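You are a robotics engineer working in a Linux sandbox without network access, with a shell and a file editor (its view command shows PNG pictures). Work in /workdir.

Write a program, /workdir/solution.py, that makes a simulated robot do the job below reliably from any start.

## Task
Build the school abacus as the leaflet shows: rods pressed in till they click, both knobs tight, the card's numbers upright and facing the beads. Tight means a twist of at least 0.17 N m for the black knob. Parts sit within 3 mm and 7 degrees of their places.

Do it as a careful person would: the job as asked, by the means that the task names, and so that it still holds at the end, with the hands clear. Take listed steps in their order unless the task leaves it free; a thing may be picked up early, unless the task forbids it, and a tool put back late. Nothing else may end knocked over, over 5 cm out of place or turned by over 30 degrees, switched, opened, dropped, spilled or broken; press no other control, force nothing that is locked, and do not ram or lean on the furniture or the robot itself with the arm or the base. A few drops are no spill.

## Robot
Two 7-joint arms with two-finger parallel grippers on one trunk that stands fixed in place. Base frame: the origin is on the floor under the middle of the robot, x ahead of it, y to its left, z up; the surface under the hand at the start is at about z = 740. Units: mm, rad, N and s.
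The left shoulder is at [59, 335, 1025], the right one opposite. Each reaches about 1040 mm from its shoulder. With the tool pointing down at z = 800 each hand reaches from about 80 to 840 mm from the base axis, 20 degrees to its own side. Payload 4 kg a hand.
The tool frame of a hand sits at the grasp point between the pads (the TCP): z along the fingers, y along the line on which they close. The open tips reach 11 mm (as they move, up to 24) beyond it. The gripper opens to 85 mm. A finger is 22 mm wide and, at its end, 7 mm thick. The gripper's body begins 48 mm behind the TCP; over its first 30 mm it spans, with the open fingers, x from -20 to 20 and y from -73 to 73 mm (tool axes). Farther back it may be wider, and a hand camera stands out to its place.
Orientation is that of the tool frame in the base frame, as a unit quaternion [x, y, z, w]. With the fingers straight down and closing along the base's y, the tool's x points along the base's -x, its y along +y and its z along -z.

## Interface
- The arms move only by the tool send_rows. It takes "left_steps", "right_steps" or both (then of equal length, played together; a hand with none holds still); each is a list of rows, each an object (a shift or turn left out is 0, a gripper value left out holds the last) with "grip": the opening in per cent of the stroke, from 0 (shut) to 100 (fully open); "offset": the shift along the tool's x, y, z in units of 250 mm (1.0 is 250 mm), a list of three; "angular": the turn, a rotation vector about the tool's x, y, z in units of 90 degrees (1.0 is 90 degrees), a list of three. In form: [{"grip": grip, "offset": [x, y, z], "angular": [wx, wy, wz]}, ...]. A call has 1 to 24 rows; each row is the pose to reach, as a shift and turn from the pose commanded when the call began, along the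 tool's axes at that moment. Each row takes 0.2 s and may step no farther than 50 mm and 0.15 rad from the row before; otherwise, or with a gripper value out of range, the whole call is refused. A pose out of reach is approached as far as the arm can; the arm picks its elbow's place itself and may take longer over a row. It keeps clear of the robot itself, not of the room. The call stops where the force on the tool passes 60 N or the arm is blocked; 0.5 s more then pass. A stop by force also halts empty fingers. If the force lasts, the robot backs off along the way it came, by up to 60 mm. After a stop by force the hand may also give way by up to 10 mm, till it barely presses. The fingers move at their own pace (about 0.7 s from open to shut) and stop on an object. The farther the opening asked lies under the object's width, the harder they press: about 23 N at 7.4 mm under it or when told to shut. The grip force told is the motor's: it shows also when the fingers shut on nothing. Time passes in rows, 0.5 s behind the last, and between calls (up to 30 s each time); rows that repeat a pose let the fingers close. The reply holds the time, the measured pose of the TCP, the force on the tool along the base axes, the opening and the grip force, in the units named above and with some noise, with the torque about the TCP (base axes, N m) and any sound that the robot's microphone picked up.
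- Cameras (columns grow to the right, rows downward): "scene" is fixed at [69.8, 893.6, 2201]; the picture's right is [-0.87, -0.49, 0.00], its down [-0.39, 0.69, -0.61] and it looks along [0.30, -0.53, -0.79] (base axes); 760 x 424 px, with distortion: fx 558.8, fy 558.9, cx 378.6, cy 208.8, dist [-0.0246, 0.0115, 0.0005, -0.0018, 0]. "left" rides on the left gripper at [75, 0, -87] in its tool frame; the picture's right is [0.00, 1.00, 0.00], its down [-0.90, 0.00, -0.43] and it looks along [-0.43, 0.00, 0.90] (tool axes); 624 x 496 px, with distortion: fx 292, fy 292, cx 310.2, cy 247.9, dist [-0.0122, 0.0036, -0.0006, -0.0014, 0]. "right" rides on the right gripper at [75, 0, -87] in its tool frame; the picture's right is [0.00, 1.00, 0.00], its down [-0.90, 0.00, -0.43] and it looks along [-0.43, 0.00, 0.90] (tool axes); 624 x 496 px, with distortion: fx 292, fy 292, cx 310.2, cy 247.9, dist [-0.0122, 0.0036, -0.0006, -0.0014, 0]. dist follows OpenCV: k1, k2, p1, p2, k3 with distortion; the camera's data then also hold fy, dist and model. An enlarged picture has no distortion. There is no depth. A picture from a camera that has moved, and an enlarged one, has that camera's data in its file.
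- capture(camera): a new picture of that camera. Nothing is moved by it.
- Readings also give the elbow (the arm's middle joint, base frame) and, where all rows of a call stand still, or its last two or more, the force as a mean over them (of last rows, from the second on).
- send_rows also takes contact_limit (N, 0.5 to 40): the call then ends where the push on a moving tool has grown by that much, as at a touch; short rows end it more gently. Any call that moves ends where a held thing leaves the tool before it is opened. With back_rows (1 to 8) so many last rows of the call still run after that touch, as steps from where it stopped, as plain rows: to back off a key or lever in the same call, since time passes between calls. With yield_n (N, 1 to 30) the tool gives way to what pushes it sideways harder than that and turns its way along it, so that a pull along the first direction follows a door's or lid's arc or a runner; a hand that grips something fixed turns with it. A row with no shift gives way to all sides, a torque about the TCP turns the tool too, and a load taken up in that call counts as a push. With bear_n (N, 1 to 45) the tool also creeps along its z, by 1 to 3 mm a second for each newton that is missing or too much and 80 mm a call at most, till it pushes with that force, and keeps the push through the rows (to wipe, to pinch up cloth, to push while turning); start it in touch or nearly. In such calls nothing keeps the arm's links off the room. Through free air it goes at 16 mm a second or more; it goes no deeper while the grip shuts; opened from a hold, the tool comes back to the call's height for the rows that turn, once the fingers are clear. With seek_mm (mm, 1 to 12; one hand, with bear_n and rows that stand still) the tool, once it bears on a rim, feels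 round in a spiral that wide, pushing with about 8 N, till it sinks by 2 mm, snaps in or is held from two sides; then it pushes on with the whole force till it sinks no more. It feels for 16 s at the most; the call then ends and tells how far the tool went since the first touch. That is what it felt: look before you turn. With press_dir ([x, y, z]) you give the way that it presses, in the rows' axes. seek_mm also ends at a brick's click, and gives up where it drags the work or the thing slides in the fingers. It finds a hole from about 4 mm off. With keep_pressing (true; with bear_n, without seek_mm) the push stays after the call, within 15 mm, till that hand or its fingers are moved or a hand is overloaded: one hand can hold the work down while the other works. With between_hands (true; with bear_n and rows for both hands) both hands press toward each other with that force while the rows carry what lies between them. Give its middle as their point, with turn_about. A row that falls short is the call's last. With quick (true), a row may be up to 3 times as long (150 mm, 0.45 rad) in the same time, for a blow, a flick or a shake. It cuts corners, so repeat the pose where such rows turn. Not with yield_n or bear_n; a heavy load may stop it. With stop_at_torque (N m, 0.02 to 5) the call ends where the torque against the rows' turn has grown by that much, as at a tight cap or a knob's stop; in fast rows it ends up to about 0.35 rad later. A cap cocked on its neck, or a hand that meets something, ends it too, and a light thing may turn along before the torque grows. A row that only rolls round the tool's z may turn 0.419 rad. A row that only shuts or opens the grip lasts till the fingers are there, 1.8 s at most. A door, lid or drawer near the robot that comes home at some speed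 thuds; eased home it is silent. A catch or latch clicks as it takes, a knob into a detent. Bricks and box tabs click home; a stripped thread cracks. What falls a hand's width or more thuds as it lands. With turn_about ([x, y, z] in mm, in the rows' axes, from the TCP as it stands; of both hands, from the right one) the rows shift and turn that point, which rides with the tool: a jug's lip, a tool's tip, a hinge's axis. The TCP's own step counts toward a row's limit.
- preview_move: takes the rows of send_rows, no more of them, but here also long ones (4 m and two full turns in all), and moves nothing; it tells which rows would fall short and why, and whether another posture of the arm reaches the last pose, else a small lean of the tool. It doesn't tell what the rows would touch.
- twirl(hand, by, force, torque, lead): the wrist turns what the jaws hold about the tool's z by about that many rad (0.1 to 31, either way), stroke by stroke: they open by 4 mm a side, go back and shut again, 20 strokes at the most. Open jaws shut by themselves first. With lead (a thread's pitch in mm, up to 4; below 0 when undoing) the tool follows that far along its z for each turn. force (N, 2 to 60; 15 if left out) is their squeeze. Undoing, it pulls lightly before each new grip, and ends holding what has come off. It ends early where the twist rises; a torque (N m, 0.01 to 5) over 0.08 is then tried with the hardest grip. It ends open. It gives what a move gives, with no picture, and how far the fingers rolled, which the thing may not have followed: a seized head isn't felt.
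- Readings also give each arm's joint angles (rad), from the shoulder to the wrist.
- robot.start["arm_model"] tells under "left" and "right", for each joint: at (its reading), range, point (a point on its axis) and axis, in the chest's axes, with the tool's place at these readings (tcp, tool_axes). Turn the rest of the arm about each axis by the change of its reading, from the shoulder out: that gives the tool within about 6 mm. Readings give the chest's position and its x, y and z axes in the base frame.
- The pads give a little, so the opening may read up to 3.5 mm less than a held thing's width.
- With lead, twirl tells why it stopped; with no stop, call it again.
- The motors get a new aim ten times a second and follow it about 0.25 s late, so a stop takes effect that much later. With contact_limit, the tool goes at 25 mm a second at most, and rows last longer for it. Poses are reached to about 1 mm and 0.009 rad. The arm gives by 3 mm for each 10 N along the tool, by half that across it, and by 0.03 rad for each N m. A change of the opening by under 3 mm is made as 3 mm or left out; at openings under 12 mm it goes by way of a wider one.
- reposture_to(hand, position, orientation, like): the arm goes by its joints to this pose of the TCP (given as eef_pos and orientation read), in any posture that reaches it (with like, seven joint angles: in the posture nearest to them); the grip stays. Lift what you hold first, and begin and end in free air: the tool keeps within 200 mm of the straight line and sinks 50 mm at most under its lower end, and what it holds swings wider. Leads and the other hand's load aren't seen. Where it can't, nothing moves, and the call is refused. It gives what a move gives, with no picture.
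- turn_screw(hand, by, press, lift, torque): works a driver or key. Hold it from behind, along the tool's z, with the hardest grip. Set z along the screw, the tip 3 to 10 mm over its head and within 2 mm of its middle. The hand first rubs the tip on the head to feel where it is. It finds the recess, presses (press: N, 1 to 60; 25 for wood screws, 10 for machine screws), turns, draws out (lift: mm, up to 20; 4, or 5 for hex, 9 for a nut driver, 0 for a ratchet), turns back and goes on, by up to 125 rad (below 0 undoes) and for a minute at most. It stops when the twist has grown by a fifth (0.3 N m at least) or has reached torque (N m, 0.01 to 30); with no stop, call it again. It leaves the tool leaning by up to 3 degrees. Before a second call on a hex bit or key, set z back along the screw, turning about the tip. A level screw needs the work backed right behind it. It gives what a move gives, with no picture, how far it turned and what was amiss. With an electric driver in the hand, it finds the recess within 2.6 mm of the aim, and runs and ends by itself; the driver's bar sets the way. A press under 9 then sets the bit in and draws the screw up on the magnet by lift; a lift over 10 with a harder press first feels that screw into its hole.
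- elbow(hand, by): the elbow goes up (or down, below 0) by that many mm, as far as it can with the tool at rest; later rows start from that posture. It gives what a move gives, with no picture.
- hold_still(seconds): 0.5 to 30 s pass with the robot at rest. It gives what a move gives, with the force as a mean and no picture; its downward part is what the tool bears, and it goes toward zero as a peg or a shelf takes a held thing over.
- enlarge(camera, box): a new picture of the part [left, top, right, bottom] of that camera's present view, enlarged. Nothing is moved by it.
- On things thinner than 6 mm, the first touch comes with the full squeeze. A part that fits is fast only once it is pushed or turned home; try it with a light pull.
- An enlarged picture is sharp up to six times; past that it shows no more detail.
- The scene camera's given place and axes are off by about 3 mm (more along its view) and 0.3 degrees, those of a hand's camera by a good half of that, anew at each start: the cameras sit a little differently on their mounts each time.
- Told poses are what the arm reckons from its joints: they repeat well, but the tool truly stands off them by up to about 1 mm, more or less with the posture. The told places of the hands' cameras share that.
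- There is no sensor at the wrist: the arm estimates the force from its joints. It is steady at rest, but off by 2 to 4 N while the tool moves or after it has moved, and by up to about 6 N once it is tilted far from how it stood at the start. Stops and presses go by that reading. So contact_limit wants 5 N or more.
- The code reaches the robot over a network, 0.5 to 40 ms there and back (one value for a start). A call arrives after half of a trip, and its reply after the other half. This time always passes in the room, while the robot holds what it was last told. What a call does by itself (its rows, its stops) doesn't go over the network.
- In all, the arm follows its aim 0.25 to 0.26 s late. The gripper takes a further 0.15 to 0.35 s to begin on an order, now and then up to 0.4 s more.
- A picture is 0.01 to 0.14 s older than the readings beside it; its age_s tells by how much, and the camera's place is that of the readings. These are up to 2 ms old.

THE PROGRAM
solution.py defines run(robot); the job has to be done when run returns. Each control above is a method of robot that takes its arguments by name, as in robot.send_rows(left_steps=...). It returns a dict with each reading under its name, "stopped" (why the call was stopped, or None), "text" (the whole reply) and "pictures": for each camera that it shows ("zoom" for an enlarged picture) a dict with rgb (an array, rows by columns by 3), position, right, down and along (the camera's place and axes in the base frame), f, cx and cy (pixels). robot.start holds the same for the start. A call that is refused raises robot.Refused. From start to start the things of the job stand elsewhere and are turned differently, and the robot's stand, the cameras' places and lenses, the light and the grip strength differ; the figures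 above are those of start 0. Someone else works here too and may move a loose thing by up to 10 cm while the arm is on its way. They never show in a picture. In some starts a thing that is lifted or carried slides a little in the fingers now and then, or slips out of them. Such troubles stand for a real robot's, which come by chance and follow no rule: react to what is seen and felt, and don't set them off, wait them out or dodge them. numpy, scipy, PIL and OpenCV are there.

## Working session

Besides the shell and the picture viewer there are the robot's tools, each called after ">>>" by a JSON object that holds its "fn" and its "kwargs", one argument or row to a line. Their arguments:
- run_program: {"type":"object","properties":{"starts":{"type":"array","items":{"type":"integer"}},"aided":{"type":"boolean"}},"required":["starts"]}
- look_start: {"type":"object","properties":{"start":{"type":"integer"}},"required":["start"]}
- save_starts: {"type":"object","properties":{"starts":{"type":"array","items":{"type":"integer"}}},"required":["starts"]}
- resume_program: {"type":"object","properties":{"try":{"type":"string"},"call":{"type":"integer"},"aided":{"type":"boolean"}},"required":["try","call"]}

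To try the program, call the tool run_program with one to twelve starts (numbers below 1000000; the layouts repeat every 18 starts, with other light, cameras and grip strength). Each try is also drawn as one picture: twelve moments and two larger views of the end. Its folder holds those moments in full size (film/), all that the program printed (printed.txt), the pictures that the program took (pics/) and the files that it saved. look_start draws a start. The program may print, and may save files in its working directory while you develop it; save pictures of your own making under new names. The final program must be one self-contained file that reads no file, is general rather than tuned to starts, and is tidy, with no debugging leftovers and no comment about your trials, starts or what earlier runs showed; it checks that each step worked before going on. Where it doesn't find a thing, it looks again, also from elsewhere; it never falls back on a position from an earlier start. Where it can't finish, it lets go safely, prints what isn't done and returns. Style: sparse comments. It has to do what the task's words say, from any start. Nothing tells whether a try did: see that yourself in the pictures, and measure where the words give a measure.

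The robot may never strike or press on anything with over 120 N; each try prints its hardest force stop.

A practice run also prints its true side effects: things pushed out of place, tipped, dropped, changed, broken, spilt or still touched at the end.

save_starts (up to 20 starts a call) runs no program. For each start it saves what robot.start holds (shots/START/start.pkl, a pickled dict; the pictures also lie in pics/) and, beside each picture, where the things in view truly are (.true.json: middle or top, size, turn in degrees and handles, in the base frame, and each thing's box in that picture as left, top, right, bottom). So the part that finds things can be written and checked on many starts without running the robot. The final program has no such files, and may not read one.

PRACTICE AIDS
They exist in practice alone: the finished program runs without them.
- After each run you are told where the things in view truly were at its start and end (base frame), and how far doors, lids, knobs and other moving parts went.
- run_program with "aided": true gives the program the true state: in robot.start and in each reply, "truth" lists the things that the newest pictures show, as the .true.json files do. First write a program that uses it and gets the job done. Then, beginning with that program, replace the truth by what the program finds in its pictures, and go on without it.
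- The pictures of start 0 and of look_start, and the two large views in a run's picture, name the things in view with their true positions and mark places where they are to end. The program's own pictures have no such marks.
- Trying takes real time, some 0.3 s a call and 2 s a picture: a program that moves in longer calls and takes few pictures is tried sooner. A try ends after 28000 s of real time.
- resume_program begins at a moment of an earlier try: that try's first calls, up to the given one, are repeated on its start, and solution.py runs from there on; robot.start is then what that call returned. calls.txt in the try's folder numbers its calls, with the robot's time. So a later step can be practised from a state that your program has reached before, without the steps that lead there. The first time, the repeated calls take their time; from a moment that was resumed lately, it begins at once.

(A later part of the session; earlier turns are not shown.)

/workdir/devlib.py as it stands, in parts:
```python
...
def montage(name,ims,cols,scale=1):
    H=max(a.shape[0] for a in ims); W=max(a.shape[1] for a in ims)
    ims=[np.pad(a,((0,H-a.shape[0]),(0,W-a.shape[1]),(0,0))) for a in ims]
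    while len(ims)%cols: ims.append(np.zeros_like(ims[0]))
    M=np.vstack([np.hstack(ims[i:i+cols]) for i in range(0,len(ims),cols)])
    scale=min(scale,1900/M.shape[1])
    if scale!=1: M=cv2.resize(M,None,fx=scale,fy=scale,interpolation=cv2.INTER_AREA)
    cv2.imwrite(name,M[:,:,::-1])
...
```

>>> {"fn": "run_program", "kwargs": {
  "starts": [156,157,158,159,160,161,162,163,164,165,166,167]
}}

```text
start 156: the program ran to its end; ended at 1085 s after 422 calls; force stops 0; side effects: none; picture: runs/043_start156/film.png
truly, at the start (base frame, mm): red bead middle [707.0, 263.0, 759.0], turned 39.0 degrees; red bead middle [720.0, 323.0, 759.0], turned -132.0 degrees; red bead middle [589.0, 348.0, 759.0], turned 121.0 degrees; yellow bead middle [520.0, 254.0, 759.0], turned 76.0 degrees; yellow bead middle [668.0, 357.0, 759.0], turned -46.0 degrees; green bead middle [772.0, 349.0, 747.0], turned 83.0 degrees; green bead middle [497.0, 498.0, 747.0], turned 124.0 degrees; green bead middle [599.0, 402.0, 759.0], turned 57.0 degrees; green bead middle [458.0, 275.0, 752.0], turned 4.0 degrees; blue bead middle [703.0, 160.0, 759.0], turned -109.0 degrees; blue bead middle [621.0, 504.0, 747.0], turned -46.0 degrees; top rail middle [510.0, 90.0, 765.0], turned -90.0 degrees; number card middle [693.0, -180.0, 814.0], turned -90.0 degrees; steel rod middle [516.0, -111.0, 798.0], turned -90.0 degrees; steel rod middle [516.0, -157.0, 798.0], turned -90.0 degrees; steel rod middle [516.0, -204.0, 798.0], turned -90.0 degrees
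truly, at the end (base frame, mm): red bead middle [601.0, 162.0, 781.0], turned 45.0 degrees; red bead middle [601.0, 161.0, 795.0], turned -128.0 degrees; red bead middle [601.0, 161.0, 809.0], turned 123.0 degrees; yellow bead middle [601.0, 114.0, 781.0], turned 78.0 degrees; yellow bead middle [601.0, 114.0, 795.0], turned -68.0 degrees; green bead middle [602.0, 66.0, 823.0], turned 82.0 degrees; green bead middle [602.0, 66.0, 795.0], turned 126.0 degrees; green bead middle [601.0, 66.0, 781.0], turned 50.0 degrees; green bead middle [602.0, 66.0, 809.0], turned -100.0 degrees; blue bead middle [601.0, 18.0, 795.0], turned -105.0 degrees; blue bead middle [601.0, 18.0, 781.0], turned -46.0 degrees; top rail middle [602.0, 89.0, 850.0], turned -90.0 degrees; number card middle [636.0, 90.0, 822.0], turned -90.0 degrees; steel rod middle [602.0, 161.0, 806.0], turned -60.0 degrees; steel rod middle [602.0, 113.0, 806.0], turned -135.0 degrees; steel rod middle [602.0, 65.0, 806.0], turned -89.0 degrees

start 157: the program ran to its end; ended at 1272 s after 494 calls; force stops 0; side effects: none; picture: runs/043_start157/film.png
truly, at the start (base frame, mm): red bead middle [429.0, 269.0, 759.0], turned 130.0 degrees; red bead middle [674.0, 313.0, 759.0], turned 104.0 degrees; red bead middle [499.0, 244.0, 759.0], turned 95.0 degrees; yellow bead middle [428.0, 363.0, 759.0], turned -178.0 degrees; yellow bead middle [632.0, 148.0, 759.0], turned -100.0 degrees; green bead middle [756.0, 255.0, 747.0], turned 126.0 degrees; green bead middle [443.0, 215.0, 759.0], turned 45.0 degrees; green bead middle [626.0, 364.0, 759.0], turned 59.0 degrees; green bead middle [715.0, 6.0, 753.0], turned -67.0 degrees; blue bead middle [411.0, 92.0, 753.0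], turned -135.0 degrees; blue bead middle [540.0, 409.0, 747.0], turned -169.0 degrees; top rail middle [460.0, -10.0, 765.0], turned -90.0 degrees; number card middle [643.0, -280.0, 814.0], turned -90.0 degrees; steel rod middle [466.0, -211.0, 798.0], turned -90.0 degrees; steel rod middle [466.0, -257.0, 798.0], turned -90.0 degrees; steel rod middle [466.0, -304.0, 798.0], turned -90.0 degrees
truly, at the end (base frame, mm): red bead middle [553.0, 62.0, 795.0], turned 133.0 degrees; red bead middle [553.0, 62.0, 809.0], turned 103.0 degrees; red bead middle [552.0, 63.0, 781.0], turned 87.0 degrees; yellow bead middle [553.0, 15.0, 795.0], turned -174.0 degrees; yellow bead middle [552.0, 14.0, 781.0], turned -95.0 degrees; green bead middle [552.0, -34.0, 809.0], turned 93.0 degrees; green bead middle [552.0, -33.0, 795.0], turned 46.0 degrees; green bead middle [552.0, -33.0, 781.0], turned 51.0 degrees; green bead middle [552.0, -33.0, 823.0], turned 118.0 degrees; blue bead middle [551.0, -82.0, 795.0], turned 94.0 degrees; blue bead middle [551.0, -82.0, 781.0], turned -161.0 degrees; top rail middle [552.0, -9.0, 850.0], turned -90.0 degrees; number card middle [589.0, -10.0, 822.0], turned -90.0 degrees; steel rod middle [553.0, 62.0, 806.0], turned -90.0 degrees; steel rod middle [552.0, 14.0, 806.0], turned -92.0 degrees; steel rod middle [552.0, -34.0, 806.0], turned -102.0 degrees
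standing the blue column's rod: the part has slipped out of the fingers
standing the blue column's rod: the grip missed

start 158: the program ran to its end; ended at 1258 s after 477 calls; force stops 0; side effects: none; picture: runs/043_start158/film.png
truly, at the start (base frame, mm): red bead middle [741.0, 300.0, 759.0], turned -54.0 degrees; red bead middle [839.0, 382.0, 747.0], turned 44.0 degrees; red bead middle [535.0, 367.0, 759.0], turned 88.0 degrees; yellow bead middle [504.0, 92.0, 753.0], turned 101.0 degrees; yellow bead middle [641.0, 450.0, 759.0], turned -92.0 degrees; green bead middle [772.0, 404.0, 759.0], turned -93.0 degrees; green bead middle [808.0, 162.0, 753.0], turned -76.0 degrees; green bead middle [733.0, 227.0, 759.0], turned -53.0 degrees; green bead middle [814.0, 216.0, 747.0], turned 151.0 degrees; blue bead middle [777.0, 105.0, 759.0], turned -118.0 degrees; blue bead middle [560.0, 469.0, 759.0], turned 108.0 degrees; top rail middle [560.0, 90.0, 765.0], turned -90.0 degrees; number card middle [743.0, -180.0, 814.0], turned -90.0 degrees; steel rod middle [567.0, -111.0, 798.0], turned -90.0 degrees; steel rod middle [567.0, -157.0, 798.0], turned -90.0 degrees; steel rod middle [567.0, -204.0, 798.0], turned -90.0 degrees
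truly, at the end (base frame, mm): red bead middle [653.0, 161.0, 795.0], turned -51.0 degrees; red bead middle [653.0, 161.0, 809.0], turned -52.0 degrees; red bead middle [653.0, 161.0, 781.0], turned 105.0 degrees; yellow bead middle [652.0, 113.0, 795.0], turned -8.0 degrees; yellow bead middle [651.0, 114.0, 781.0], turned -93.0 degrees; green bead middle [651.0, 66.0, 795.0], turned -108.0 degrees; green bead middle [652.0, 65.0, 823.0], turned -112.0 degrees; green bead middle [651.0, 66.0, 781.0], turned -78.0 degrees; green bead middle [651.0, 66.0, 809.0], turned 95.0 degrees; blue bead middle [651.0, 17.0, 781.0], turned -179.0 degrees; blue bead middle [652.0, 18.0, 795.0], turned 116.0 degrees; top rail middle [652.0, 90.0, 850.0], turned -90.0 degrees; number card middle [687.0, 90.0, 822.0], turned -90.0 degrees; steel rod middle [652.0, 162.0, 806.0], turned -135.0 degrees; steel rod middle [652.0, 114.0, 806.0], turned -120.0 degrees; steel rod middle [652.0, 66.0, 806.0], turned -150.0 degrees
threading green bead 4: the grip missed

start 159: the program ran to its end; ended at 1194 s after 418 calls; force stops 0; side effects: none; picture: runs/043_start159/film.png
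truly, at the start (base frame, mm): red bead middle [549.0, 511.0, 747.0], turned 131.0 degrees; red bead middle [770.0, 259.0, 759.0], turned -141.0 degrees; red bead middle [649.0, 458.0, 759.0], turned 97.0 degrees; yellow bead middle [796.0, 72.0, 759.0], turned -147.0 degrees; yellow bead middle [608.0, 286.0, 759.0], turned 27.0 degrees; green bead middle [783.0, 337.0, 759.0], turned 96.0 degrees; green bead middle [635.0, 381.0, 759.0], turned 81.0 degrees; green bead middle [506.0, 297.0, 751.0], turned 55.0 degrees; green bead middle [712.0, 366.0, 759.0], turned -56.0 degrees; blue bead middle [760.0, 119.0, 759.0], turned -89.0 degrees; blue bead middle [719.0, 442.0, 759.0], turned -132.0 degrees; top rail middle [560.0, 90.0, 765.0], turned -90.0 degrees; number card middle [743.0, -180.0, 814.0], turned -90.0 degrees; steel rod middle [567.0, -111.0, 798.0], turned -90.0 degrees; steel rod middle [567.0, -157.0, 798.0], turned -90.0 degrees; steel rod middle [567.0, -204.0, 798.0], turned -90.0 degrees
truly, at the end (base frame, mm): red bead middle [653.0, 163.0, 795.0], turned 126.0 degrees; red bead middle [653.0, 162.0, 809.0], turned -173.0 degrees; red bead middle [653.0, 163.0, 781.0], turned 100.0 degrees; yellow bead middle [653.0, 115.0, 795.0], turned 136.0 degrees; yellow bead middle [653.0, 115.0, 781.0], turned -25.0 degrees; green bead middle [653.0, 66.0, 823.0], turned 94.0 degrees; green bead middle [652.0, 67.0, 781.0], turned 80.0 degrees; green bead middle [652.0, 67.0, 809.0], turned -7.0 degrees; green bead middle [653.0, 67.0, 795.0], turned -25.0 degrees; blue bead middle [652.0, 19.0, 795.0], turned -129.0 degrees; blue bead middle [652.0, 19.0, 781.0], turned -128.0 degrees; top rail middle [652.0, 91.0, 850.0], turned -91.0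 degrees; number card middle [687.0, 91.0, 822.0], turned -90.0 degrees; steel rod middle [652.0, 162.0, 806.0], turned -135.0 degrees; steel rod middle [652.0, 114.0, 806.0], turned -120.0 degrees; steel rod middle [652.0, 66.0, 806.0], turned -150.0 degrees

start 160: the program ran to its end; ended at 710 s after 386 calls; force stops 0; side effects: none; picture: runs/043_start160/film.png
truly, at the start (base frame, mm): red bead middle [819.0, -42.0, 747.0], turned 4.0 degrees; red bead middle [827.0, 262.0, 747.0], turned 91.0 degrees; red bead middle [506.0, -47.0, 747.0], turned -169.0 degrees; yellow bead middle [583.0, 349.0, 747.0], turned 98.0 degrees; yellow bead middle [522.0, 353.0, 747.0], turned 135.0 degrees; green bead middle [781.0, 125.0, 759.0], turned -40.0 degrees; green bead middle [750.0, 45.0, 759.0], turned 121.0 degrees; green bead middle [579.0, 295.0, 759.0], turned -115.0 degrees; green bead middle [506.0, 225.0, 747.0], turned -94.0 degrees; blue bead middle [634.0, 114.0, 759.0], turned 8.0 degrees; blue bead middle [730.0, 132.0, 759.0], turned -158.0 degrees; top rail middle [560.0, -60.0, 765.0], turned -90.0 degrees; number card middle [743.0, -330.0, 814.0], turned -90.0 degrees; steel rod middle [567.0, -261.0, 798.0], turned -90.0 degrees; steel rod middle [567.0, -307.0, 798.0], turned -90.0 degrees; steel rod middle [567.0, -354.0, 798.0], turned -90.0 degrees
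truly, at the end (base frame, mm): red bead middle [651.0, 12.0, 809.0], turned 96.0 degrees; red bead middle [651.0, 12.0, 795.0], turned 11.0 degrees; red bead middle [652.0, 12.0, 781.0], turned -121.0 degrees; yellow bead middle [652.0, -37.0, 781.0], turned 144.0 degrees; yellow bead middle [651.0, -36.0, 795.0], turned 96.0 degrees; green bead middle [652.0, -85.0, 795.0], turned -93.0 degrees; green bead middle [666.0, -14.0, 781.0], turned 9.0 degrees; green bead middle [651.0, -84.0, 781.0], turned -138.0 degrees; green bead middle [652.0, -85.0, 809.0], turned -140.0 degrees; blue bead middle [634.0, 114.0, 759.0], turned 8.0 degrees; blue bead middle [730.0, 132.0, 759.0], turned -158.0 degrees; top rail middle [560.0, -60.0, 765.0], turned -90.0 degrees; number card middle [745.0, -330.0, 814.0], turned -90.0 degrees; steel rod middle [652.0, 11.0, 806.0], turned -110.0 degrees; steel rod middle [652.0, -37.0, 806.0], turned -105.0 degrees; steel rod middle [652.0, -85.0, 806.0], turned -90.0 degrees
threading green bead 1: the part has slipped out of the fingers
threading green bead 4: there is no room to take the part
threading green bead 4: there is no room to take the part
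threading green bead 4: there is no room to take the part
threading green bead 4: there is no room to take the part
threading green bead 4: there is no room to take the part
threading green bead 4: there is no room to take the part
threading green bead 4: there is no room to take the part
threading green bead 4: there is no room to take the part
Not done: threading green bead 4; threading blue bead 1; threading blue bead 2; fitting the top rail; tightening the right knob; tightening the left knob; standing the card in its slot

start 161: the program ran to its end; ended at 1057 s after 406 calls; force stops 0; side effects: none; picture: runs/043_start161/film.png
truly, at the start (base frame, mm): red bead middle [548.0, 292.0, 759.0], turned 142.0 degrees; red bead middle [635.0, 391.0, 747.0], turned -158.0 degrees; red bead middle [549.0, 241.0, 759.0], turned -53.0 degrees; yellow bead middle [374.0, 251.0, 759.0], turned 159.0 degrees; yellow bead middle [673.0, 72.0, 747.0], turned -66.0 degrees; green bead middle [698.0, 237.0, 747.0], turned 134.0 degrees; green bead middle [351.0, 388.0, 747.0], turned 176.0 degrees; green bead middle [444.0, 264.0, 759.0], turned -18.0 degrees; green bead middle [441.0, 397.0, 747.0], turned -76.0 degrees; blue bead middle [552.0, 174.0, 759.0], turned 12.0 degrees; blue bead middle [568.0, 341.0, 759.0], turned 73.0 degrees; top rail middle [410.0, -10.0, 765.0], turned -90.0 degrees; number card middle [593.0, -280.0, 814.0], turned -90.0 degrees; steel rod middle [416.0, -211.0, 798.0], turned -90.0 degrees; steel rod middle [416.0, -257.0, 798.0], turned -90.0 degrees; steel rod middle [416.0, -304.0, 798.0], turned -90.0 degrees
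truly, at the end (base frame, mm): red bead middle [503.0, 64.0, 781.0], turned 141.0 degrees; red bead middle [503.0, 64.0, 809.0], turned -161.0 degrees; red bead middle [503.0, 63.0, 795.0], turned -52.0 degrees; yellow bead middle [503.0, 15.0, 781.0], turned 165.0 degrees; yellow bead middle [503.0, 15.0, 795.0], turned -23.0 degrees; green bead middle [502.0, -33.0, 823.0], turned 164.0 degrees; green bead middle [503.0, -33.0, 795.0], turned 158.0 degrees; green bead middle [503.0, -33.0, 781.0], turned -22.0 degrees; green bead middle [502.0, -33.0, 809.0], turned -66.0 degrees; blue bead middle [502.0, -81.0, 795.0], turned 21.0 degrees; blue bead middle [502.0, -81.0, 781.0], turned 70.0 degrees; top rail middle [503.0, -10.0, 850.0], turned -90.0 degrees; number card middle [538.0, -10.0, 822.0], turned -90.0 degrees; steel rod middle [503.0, 63.0, 806.0], turned -80.0 degrees; steel rod middle [503.0, 15.0, 806.0], turned -90.0 degrees; steel rod middle [503.0, -33.0, 806.0], turned -90.0 degrees

start 162: the program ran to its end; ended at 1141 s after 434 calls; force stops 0; side effects: none; picture: runs/043_start162/film.png
truly, at the start (base frame, mm): red bead middle [553.0, 244.0, 759.0], turned -9.0 degrees; red bead middle [713.0, 293.0, 751.0], turned 56.0 degrees; red bead middle [411.0, 65.0, 753.0], turned -75.0 degrees; yellow bead middle [488.0, 336.0, 747.0], turned 134.0 degrees; yellow bead middle [656.0, 266.0, 759.0], turned 162.0 degrees; green bead middle [731.0, 212.0, 747.0], turned 38.0 degrees; green bead middle [401.0, 220.0, 747.0], turned 69.0 degrees; green bead middle [476.0, 234.0, 759.0], turned 78.0 degrees; green bead middle [648.0, 48.0, 759.0], turned 95.0 degrees; blue bead middle [398.0, 305.0, 747.0],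 turned -116.0 degrees; blue bead middle [631.0, 127.0, 759.0], turned 88.0 degrees; top rail middle [460.0, -60.0, 765.0], turned -90.0 degrees; number card middle [643.0, -330.0, 814.0], turned -90.0 degrees; steel rod middle [467.0, -261.0, 798.0], turned -90.0 degrees; steel rod middle [467.0, -307.0, 798.0], turned -90.0 degrees; steel rod middle [467.0, -354.0, 798.0], turned -90.0 degrees
truly, at the end (base frame, mm): red bead middle [553.0, 13.0, 781.0], turned -17.0 degrees; red bead middle [553.0, 13.0, 795.0], turned 18.0 degrees; red bead middle [554.0, 13.0, 809.0], turned -8.0 degrees; yellow bead middle [553.0, -35.0, 795.0], turned 128.0 degrees; yellow bead middle [552.0, -35.0, 781.0], turned 107.0 degrees; green bead middle [553.0, -83.0, 823.0], turned 65.0 degrees; green bead middle [553.0, -83.0, 809.0], turned 39.0 degrees; green bead middle [553.0, -83.0, 781.0], turned 78.0 degrees; green bead middle [553.0, -83.0, 795.0], turned 97.0 degrees; blue bead middle [552.0, -131.0, 795.0], turned -155.0 degrees; blue bead middle [552.0, -131.0, 781.0], turned 52.0 degrees; top rail middle [553.0, -58.0, 850.0], turned -90.0 degrees; number card middle [589.0, -58.0, 822.0], turned -90.0 degrees; steel rod middle [553.0, 13.0, 806.0], turned -91.0 degrees; steel rod middle [553.0, -35.0, 806.0], turned -91.0 degrees; steel rod middle [553.0, -83.0, 806.0], turned -90.0 degrees

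start 163: the program ran to its end; ended at 1182 s after 452 calls; force stops 0; side effects: none; picture: runs/043_start163/film.png
truly, at the start (base frame, mm): red bead middle [548.0, 156.0, 759.0], turned -8.0 degrees; red bead middle [781.0, 230.0, 747.0], turned -179.0 degrees; red bead middle [485.0, 365.0, 747.0], turned -101.0 degrees; yellow bead middle [599.0, 346.0, 747.0], turned 136.0 degrees; yellow bead middle [496.0, 175.0, 759.0], turned 156.0 degrees; green bead middle [731.0, 313.0, 759.0], turned -148.0 degrees; green bead middle [492.0, 292.0, 759.0], turned -46.0 degrees; green bead middle [650.0, 366.0, 747.0], turned -119.0 degrees; green bead middle [721.0, 63.0, 759.0], turned 87.0 degrees; blue bead middle [720.0, -68.0, 759.0], turned -62.0 degrees; blue bead middle [690.0, 154.0, 759.0], turned -23.0 degrees; top rail middle [510.0, -60.0, 765.0], turned -90.0 degrees; number card middle [693.0, -330.0, 814.0], turned -90.0 degrees; steel rod middle [517.0, -261.0, 798.0], turned -90.0 degrees; steel rod middle [517.0, -307.0, 798.0], turned -90.0 degrees; steel rod middle [517.0, -354.0, 798.0], turned -90.0 degrees
truly, at the end (base frame, mm): red bead middle [601.0, 12.0, 795.0], turned -22.0 degrees; red bead middle [602.0, 12.0, 809.0], turned 69.0 degrees; red bead middle [601.0, 12.0, 781.0], turned -98.0 degrees; yellow bead middle [601.0, -36.0, 795.0], turned 144.0 degrees; yellow bead middle [601.0, -36.0, 781.0], turned 158.0 degrees; green bead middle [601.0, -83.0, 809.0], turned -154.0 degrees; green bead middle [601.0, -83.0, 781.0], turned -58.0 degrees; green bead middle [601.0, -84.0, 795.0], turned -125.0 degrees; green bead middle [602.0, -83.0, 823.0], turned 94.0 degrees; blue bead middle [601.0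, -131.0, 795.0], turned 11.0 degrees; blue bead middle [601.0, -131.0, 781.0], turned -52.0 degrees; top rail middle [602.0, -59.0, 850.0], turned -91.0 degrees; number card middle [636.0, -60.0, 822.0], turned -90.0 degrees; steel rod middle [602.0, 12.0, 806.0], turned -90.0 degrees; steel rod middle [602.0, -36.0, 806.0], turned -90.0 degrees; steel rod middle [602.0, -84.0, 806.0], turned -90.0 degrees

start 164: the program ran to its end; ended at 1096 s after 417 calls; force stops 0; side effects: none; picture: runs/043_start164/film.png
truly, at the start (base frame, mm): red bead middle [664.0, 239.0, 747.0], turned -116.0 degrees; red bead middle [627.0, 408.0, 759.0], turned 25.0 degrees; red bead middle [515.0, 487.0, 747.0], turned 7.0 degrees; yellow bead middle [386.0, 329.0, 759.0], turned 150.0 degrees; yellow bead middle [578.0, 490.0, 747.0], turned -120.0 degrees; green bead middle [627.0, 495.0, 747.0], turned -166.0 degrees; green bead middle [348.0, 126.0, 747.0], turned 18.0 degrees; green bead middle [623.0, 102.0, 759.0], turned 69.0 degrees; green bead middle [614.0, 238.0, 759.0], turned 6.0 degrees; blue bead middle [607.0, 173.0, 759.0], turned -44.0 degrees; blue bead middle [545.0, 263.0, 759.0], turned -22.0 degrees; top rail middle [410.0, 90.0, 765.0], turned -90.0 degrees; number card middle [593.0, -180.0, 814.0], turned -90.0 degrees; steel rod middle [417.0, -111.0, 798.0], turned -90.0 degrees; steel rod middle [417.0, -157.0, 798.0], turned -90.0 degrees; steel rod middle [417.0, -204.0, 798.0], turned -90.0 degrees
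truly, at the end (base frame, mm): red bead middle [503.0, 162.0, 809.0], turned -68.0 degrees; red bead middle [502.0, 162.0, 781.0], turned 33.0 degrees; red bead middle [502.0, 162.0, 795.0], turned 14.0 degrees; yellow bead middle [502.0, 115.0, 781.0], turned 140.0 degrees; yellow bead middle [502.0, 114.0, 795.0], turned -147.0 degrees; green bead middle [502.0, 66.0, 809.0], turned -161.0 degrees; green bead middle [502.0, 66.0, 823.0], turned 18.0 degrees; green bead middle [502.0, 67.0, 781.0], turned 75.0 degrees; green bead middle [502.0, 67.0, 795.0], turned 4.0 degrees; blue bead middle [501.0, 18.0, 795.0], turned -53.0 degrees; blue bead middle [502.0, 18.0, 781.0], turned -28.0 degrees; top rail middle [503.0, 90.0, 850.0], turned -90.0 degrees; number card middle [538.0, 90.0, 822.0], turned -90.0 degrees; steel rod middle [502.0, 162.0, 806.0], turned -79.0 degrees; steel rod middle [502.0, 114.0, 806.0], turned -90.0 degrees; steel rod middle [502.0, 66.0, 806.0], turned -90.0 degrees

start 165: the program ran to its end; ended at 1246 s after 492 calls; force stops 0; side effects: none; picture: runs/043_start165/film.png
truly, at the start (base frame, mm): red bead middle [710.0, 96.0, 759.0], turned -39.0 degrees; red bead middle [799.0, 235.0, 747.0], turned -123.0 degrees; red bead middle [461.0, 163.0, 753.0], turned 77.0 degrees; yellow bead middle [631.0, 155.0, 759.0], turned -88.0 degrees; yellow bead middle [640.0, 294.0, 759.0], turned -170.0 degrees; green bead middle [770.0, 298.0, 747.0], turned -101.0 degrees; green bead middle [678.0, 246.0, 759.0], turned 87.0 degrees; green bead middle [524.0, 290.0, 759.0], turned 143.0 degrees; green bead middle [477.0, 394.0, 747.0], turned 162.0 degrees; blue bead middle [601.0, 384.0, 747.0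], turned 59.0 degrees; blue bead middle [694.0, 302.0, 759.0], turned 17.0 degrees; top rail middle [510.0, -10.0, 765.0], turned -90.0 degrees; number card middle [693.0, -280.0, 814.0], turned -90.0 degrees; steel rod middle [517.0, -211.0, 798.0], turned -90.0 degrees; steel rod middle [517.0, -257.0, 798.0], turned -90.0 degrees; steel rod middle [517.0, -304.0, 798.0], turned -90.0 degrees
truly, at the end (base frame, mm): red bead middle [601.0, 63.0, 781.0], turned -43.0 degrees; red bead middle [601.0, 63.0, 795.0], turned 163.0 degrees; red bead middle [601.0, 63.0, 809.0], turned -105.0 degrees; yellow bead middle [602.0, 15.0, 795.0], turned -86.0 degrees; yellow bead middle [601.0, 14.0, 781.0], turned -168.0 degrees; green bead middle [602.0, -33.0, 823.0], turned -102.0 degrees; green bead middle [601.0, -34.0, 809.0], turned 99.0 degrees; green bead middle [602.0, -34.0, 781.0], turned 146.0 degrees; green bead middle [602.0, -34.0, 795.0], turned 172.0 degrees; blue bead middle [601.0, -81.0, 795.0], turned 80.0 degrees; blue bead middle [602.0, -81.0, 781.0], turned 11.0 degrees; top rail middle [601.0, -10.0, 850.0], turned -90.0 degrees; number card middle [636.0, -9.0, 822.0], turned -90.0 degrees; steel rod middle [602.0, 63.0, 806.0], turned -90.0 degrees; steel rod middle [602.0, 15.0, 806.0], turned -90.0 degrees; steel rod middle [602.0, -33.0, 806.0], turned -90.0 degrees
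tightening the left knob: the part has slipped out of the fingers

start 166: the program ran to its end; ended at 1179 s after 459 calls; force stops 0; side effects: none; picture: runs/043_start166/film.png
truly, at the start (base frame, mm): red bead middle [457.0, 233.0, 753.0], turned 77.0 degrees; red bead middle [779.0, 383.0, 747.0], turned -178.0 degrees; red bead middle [453.0, 478.0, 747.0], turned 68.0 degrees; yellow bead middle [701.0, 66.0, 759.0], turned 171.0 degrees; yellow bead middle [694.0, 188.0, 759.0], turned 83.0 degrees; green bead middle [732.0, 395.0, 759.0], turned 32.0 degrees; green bead middle [454.0, 121.0, 747.0], turned 28.0 degrees; green bead middle [584.0, 374.0, 759.0], turned -81.0 degrees; green bead middle [696.0, 464.0, 759.0], turned -54.0 degrees; blue bead middle [648.0, 383.0, 759.0], turned -97.0 degrees; blue bead middle [451.0, 315.0, 747.0], turned -56.0 degrees; top rail middle [510.0, 90.0, 765.0], turned -90.0 degrees; number card middle [693.0, -180.0, 814.0], turned -90.0 degrees; steel rod middle [516.0, -111.0, 798.0], turned -90.0 degrees; steel rod middle [516.0, -157.0, 798.0], turned -90.0 degrees; steel rod middle [516.0, -204.0, 798.0], turned -90.0 degrees
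truly, at the end (base frame, mm): red bead middle [603.0, 161.0, 795.0], turned 52.0 degrees; red bead middle [603.0, 162.0, 809.0], turned 93.0 degrees; red bead middle [602.0, 161.0, 781.0], turned 66.0 degrees; yellow bead middle [603.0, 114.0, 795.0], turned 173.0 degrees; yellow bead middle [603.0, 113.0, 781.0], turned 76.0 degrees; green bead middle [602.0, 66.0, 823.0], turned 30.0 degrees; green bead middle [602.0, 66.0, 809.0], turned -4.0 degrees; green bead middle [603.0, 66.0, 781.0], turned -74.0 degrees; green bead middle [603.0, 66.0, 795.0], turned -56.0 degrees; blue bead middle [602.0, 19.0, 781.0], turned -95.0 degrees; blue bead middle [602.0, 18.0, 795.0], turned -104.0 degrees; top rail middle [603.0, 90.0, 850.0], turned -90.0 degrees; number card middle [637.0, 89.0, 822.0], turned -90.0 degrees; steel rod middle [602.0, 162.0, 806.0], turned -105.0 degrees; steel rod middle [602.0, 114.0, 806.0], turned -135.0 degrees; steel rod middle [602.0, 66.0, 806.0], turned -90.0 degrees

start 167: the program ran to its end; ended at 1222 s after 510 calls; force stops 0; side effects: none; picture: runs/043_start167/film.png
truly, at the start (base frame, mm): red bead middle [657.0, 223.0, 759.0], turned -155.0 degrees; red bead middle [709.0, 447.0, 753.0], turned -83.0 degrees; red bead middle [472.0, 327.0, 759.0], turned -169.0 degrees; yellow bead middle [566.0, 535.0, 753.0], turned 178.0 degrees; yellow bead middle [544.0, 320.0, 759.0], turned -5.0 degrees; green bead middle [698.0, 530.0, 752.0], turned -120.0 degrees; green bead middle [639.0, 502.0, 759.0], turned 107.0 degrees; green bead middle [398.0, 313.0, 747.0], turned 99.0 degrees; green bead middle [639.0, 351.0, 759.0], turned -26.0 degrees; blue bead middle [388.0, 202.0, 747.0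], turned -61.0 degrees; blue bead middle [514.0, 532.0, 752.0], turned 107.0 degrees; top rail middle [460.0, 140.0, 765.0], turned -90.0 degrees; number card middle [643.0, -130.0, 814.0], turned -90.0 degrees; steel rod middle [466.0, -61.0, 798.0], turned -90.0 degrees; steel rod middle [466.0, -107.0, 798.0], turned -90.0 degrees; steel rod middle [466.0, -154.0, 798.0], turned -90.0 degrees
truly, at the end (base frame, mm): red bead middle [552.0, 211.0, 781.0], turned -136.0 degrees; red bead middle [553.0, 211.0, 795.0], turned -173.0 degrees; red bead middle [553.0, 211.0, 809.0], turned -152.0 degrees; yellow bead middle [552.0, 163.0, 795.0], turned -175.0 degrees; yellow bead middle [551.0, 164.0, 781.0], turned -9.0 degrees; green bead middle [551.0, 116.0, 823.0], turned 80.0 degrees; green bead middle [551.0, 115.0, 781.0], turned 117.0 degrees; green bead middle [551.0, 116.0, 809.0], turned 68.0 degrees; green bead middle [551.0, 115.0, 795.0], turned -23.0 degrees; blue bead middle [551.0, 68.0, 781.0], turned -86.0 degrees; blue bead middle [551.0, 67.0, 795.0], turned 71.0 degrees; top rail middle [552.0, 139.0, 850.0], turned -90.0 degrees; number card middle [587.0, 140.0, 822.0], turned -90.0 degrees; steel rod middle [552.0, 212.0, 806.0], turned -91.0 degrees; steel rod middle [552.0, 164.0, 806.0], turned -91.0 degrees; steel rod middle [552.0, 116.0, 806.0], turned -90.0 degrees
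```

```bash
cd /workdir && cat sheet.py && ls runs/043_start160/pics | grep png | tail -12 && cat -n runs/043_start160/calls.txt | sed -n '180,270p' | awk '{printf "%s %s %s; ",$2,$3,$5}'
```

```text
import sys,glob,re
from PIL import Image,ImageDraw
ds=sorted(glob.glob(f'runs/{sys.argv[1]}_*'))
W,H=400,300; S=Image.new('RGB',(W*4,H*3)); Z=Image.new('RGB',(W*4,H*3))
for k,d in enumerate(ds):
    im=Image.open(sorted(glob.glob(d+'/film/11_*'))[0]); w,h=im.size
    c=im.crop((int(w*.27),int(h*.25),int(w*.77),int(h*.92))).resize((W,H),Image.LANCZOS); ImageDraw.Draw(c).text((4,4),d[9:],fill='yellow'); S.paste(c,(k%4*W,k//4*H))
    z=Image.open(sorted(glob.glob(d+'/pics/*_zoom.png'),key=lambda f:int(re.search(r'(\d+)_zoom',f).group(1)))[-1]).resize((W,H),Image.LANCZOS); ImageDraw.Draw(z).text((4,4),d[9:],fill='yellow'); Z.paste(z,(k%4*W,k//4*H))
S.save('tmp/a.png'); Z.save('tmp/b.png'); print(w,h)
409_left.png
412_right.png
414_right.png
416_zoom.png
418_zoom.png
420_zoom.png
423_left.png
425_left.png
429_right.png
431_right.png
433_zoom.png
435_zoom.png
180 335.1 send_rows; 181 338.0 send_rows; 182 339.1 send_rows; 183 340.3 send_rows; 184 342.1 send_rows; 185 342.1 enlarge; 186 346.3 send_rows; 187 346.4 enlarge; 188 347.6 send_rows; 189 347.7 enlarge; 190 352.1 send_rows; 191 352.1 enlarge; 192 354.9 send_rows; 193 355.0 enlarge; 194 356.9 send_rows; 195 357.0 enlarge; 196 359.0 send_rows; 197 360.1 send_rows; 198 361.2 send_rows; 199 364.4 send_rows; 200 365.7 send_rows; 201 366.4 send_rows; 202 370.9 send_rows; 203 374.6 send_rows; 204 374.6 enlarge; 205 378.3 send_rows; 206 382.2 send_rows; 207 382.2 capture; 208 384.6 send_rows; 209 384.7 capture; 210 387.6 send_rows; 211 390.2 send_rows; 212 390.2 capture; 213 391.9 send_rows; 214 392.0 capture; 215 397.9 send_rows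; 216 400.8 send_rows; 217 400.8 enlarge; 218 402.8 send_rows; 219 402.9 enlarge; 220 406.7 send_rows; 221 406.7 enlarge; 222 409.4 send_rows; 223 409.4 enlarge; 224 412.2 send_rows; 225 413.3 send_rows; 226 414.6 send_rows; 227 419.1 send_rows; 228 419.9 send_rows; 229 423.4 send_rows; 230 426.7 send_rows; 231 427.9 send_rows; 232 429.2 send_rows; 233 431.0 send_rows; 234 431.0 enlarge; 235 436.2 send_rows; 236 436.2 enlarge; 237 438.1 send_rows; 238 438.1 enlarge; 239 441.0 send_rows; 240 441.1 enlarge; 241 443.0 send_rows; 242 444.1 send_rows; 243 445.3 send_rows; 244 449.2 send_rows; 245 450.0 send_rows; 246 453.7 send_rows; 247 456.0 send_rows; 248 457.2 send_rows; 249 458.4 send_rows; 250 460.4 send_rows; 251 460.4 enlarge; 252 463.9 send_rows; 253 464.0 enlarge; 254 465.2 send_rows; 255 465.3 enlarge; 256 471.1 send_rows; 257 471.2 enlarge; 258 473.1 send_rows; 259 474.3 send_rows; 260 475.4 send_rows; 261 480.0 send_rows; 262 480.7 send_rows; 263 484.2 send_rows; 264 486.4 send_rows; 265 487.3 send_rows; 266 488.4 send_rows; 267 490.4 send_rows; 268 490.4 enlarge; 269 494.8 send_rows; 270 498.5 send_rows; 
```

View /workdir/runs/043_start160/film.png

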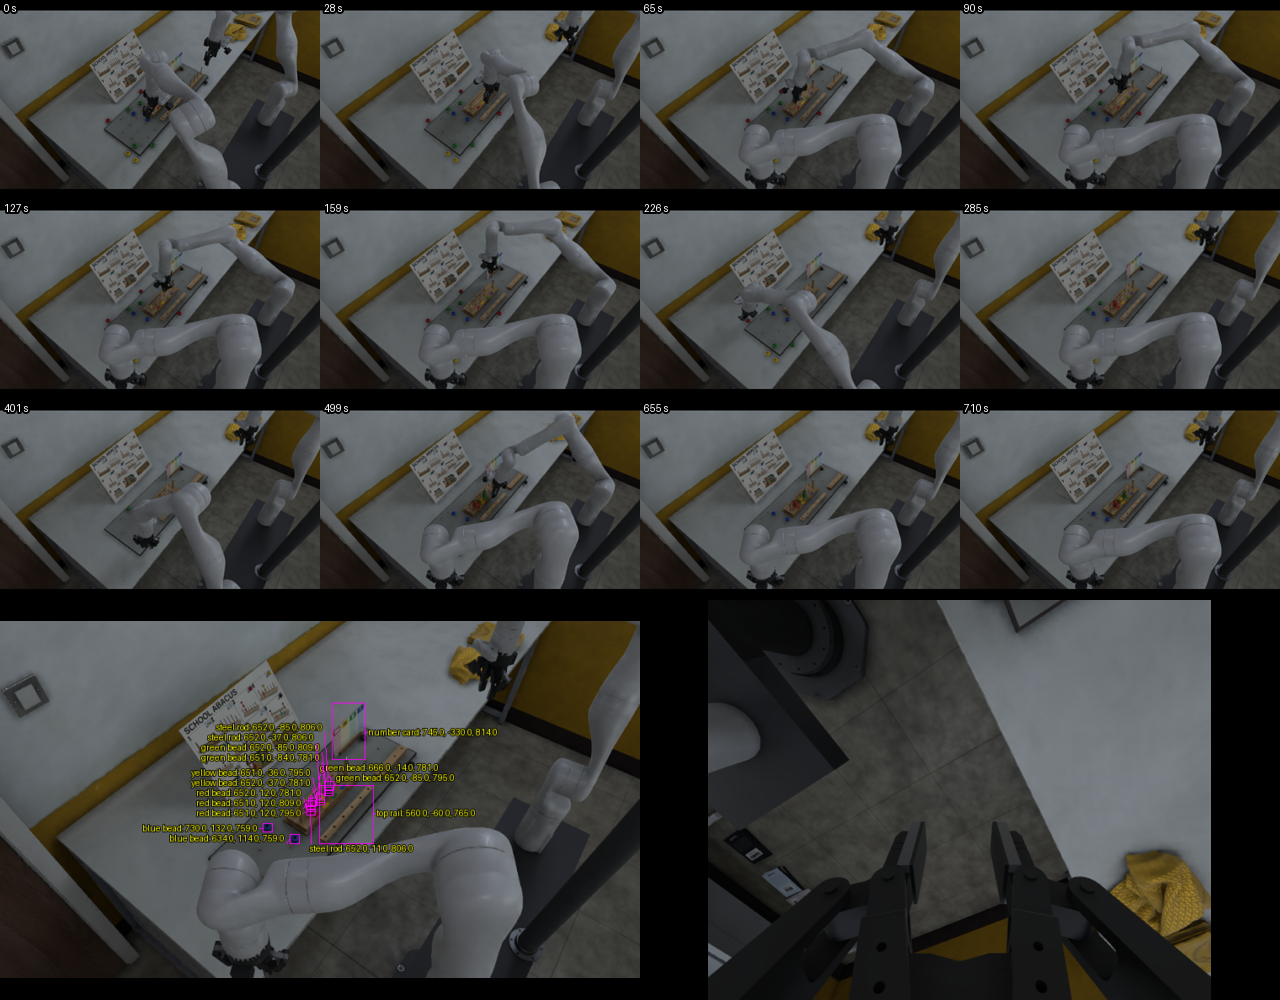

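```bash
cd /workdir && python3 - <<'EOF'
from devlib import *
fs=sorted(glob.glob('runs/043_start160/pics/*_zoom.png'))[-6:]
montage('tmp/a.png',[(255*(cv2.imread(f)[:,:,::-1]/255.)**0.7).astype(np.uint8) for f in fs],3)
EOF
```

```text
(no output)
```

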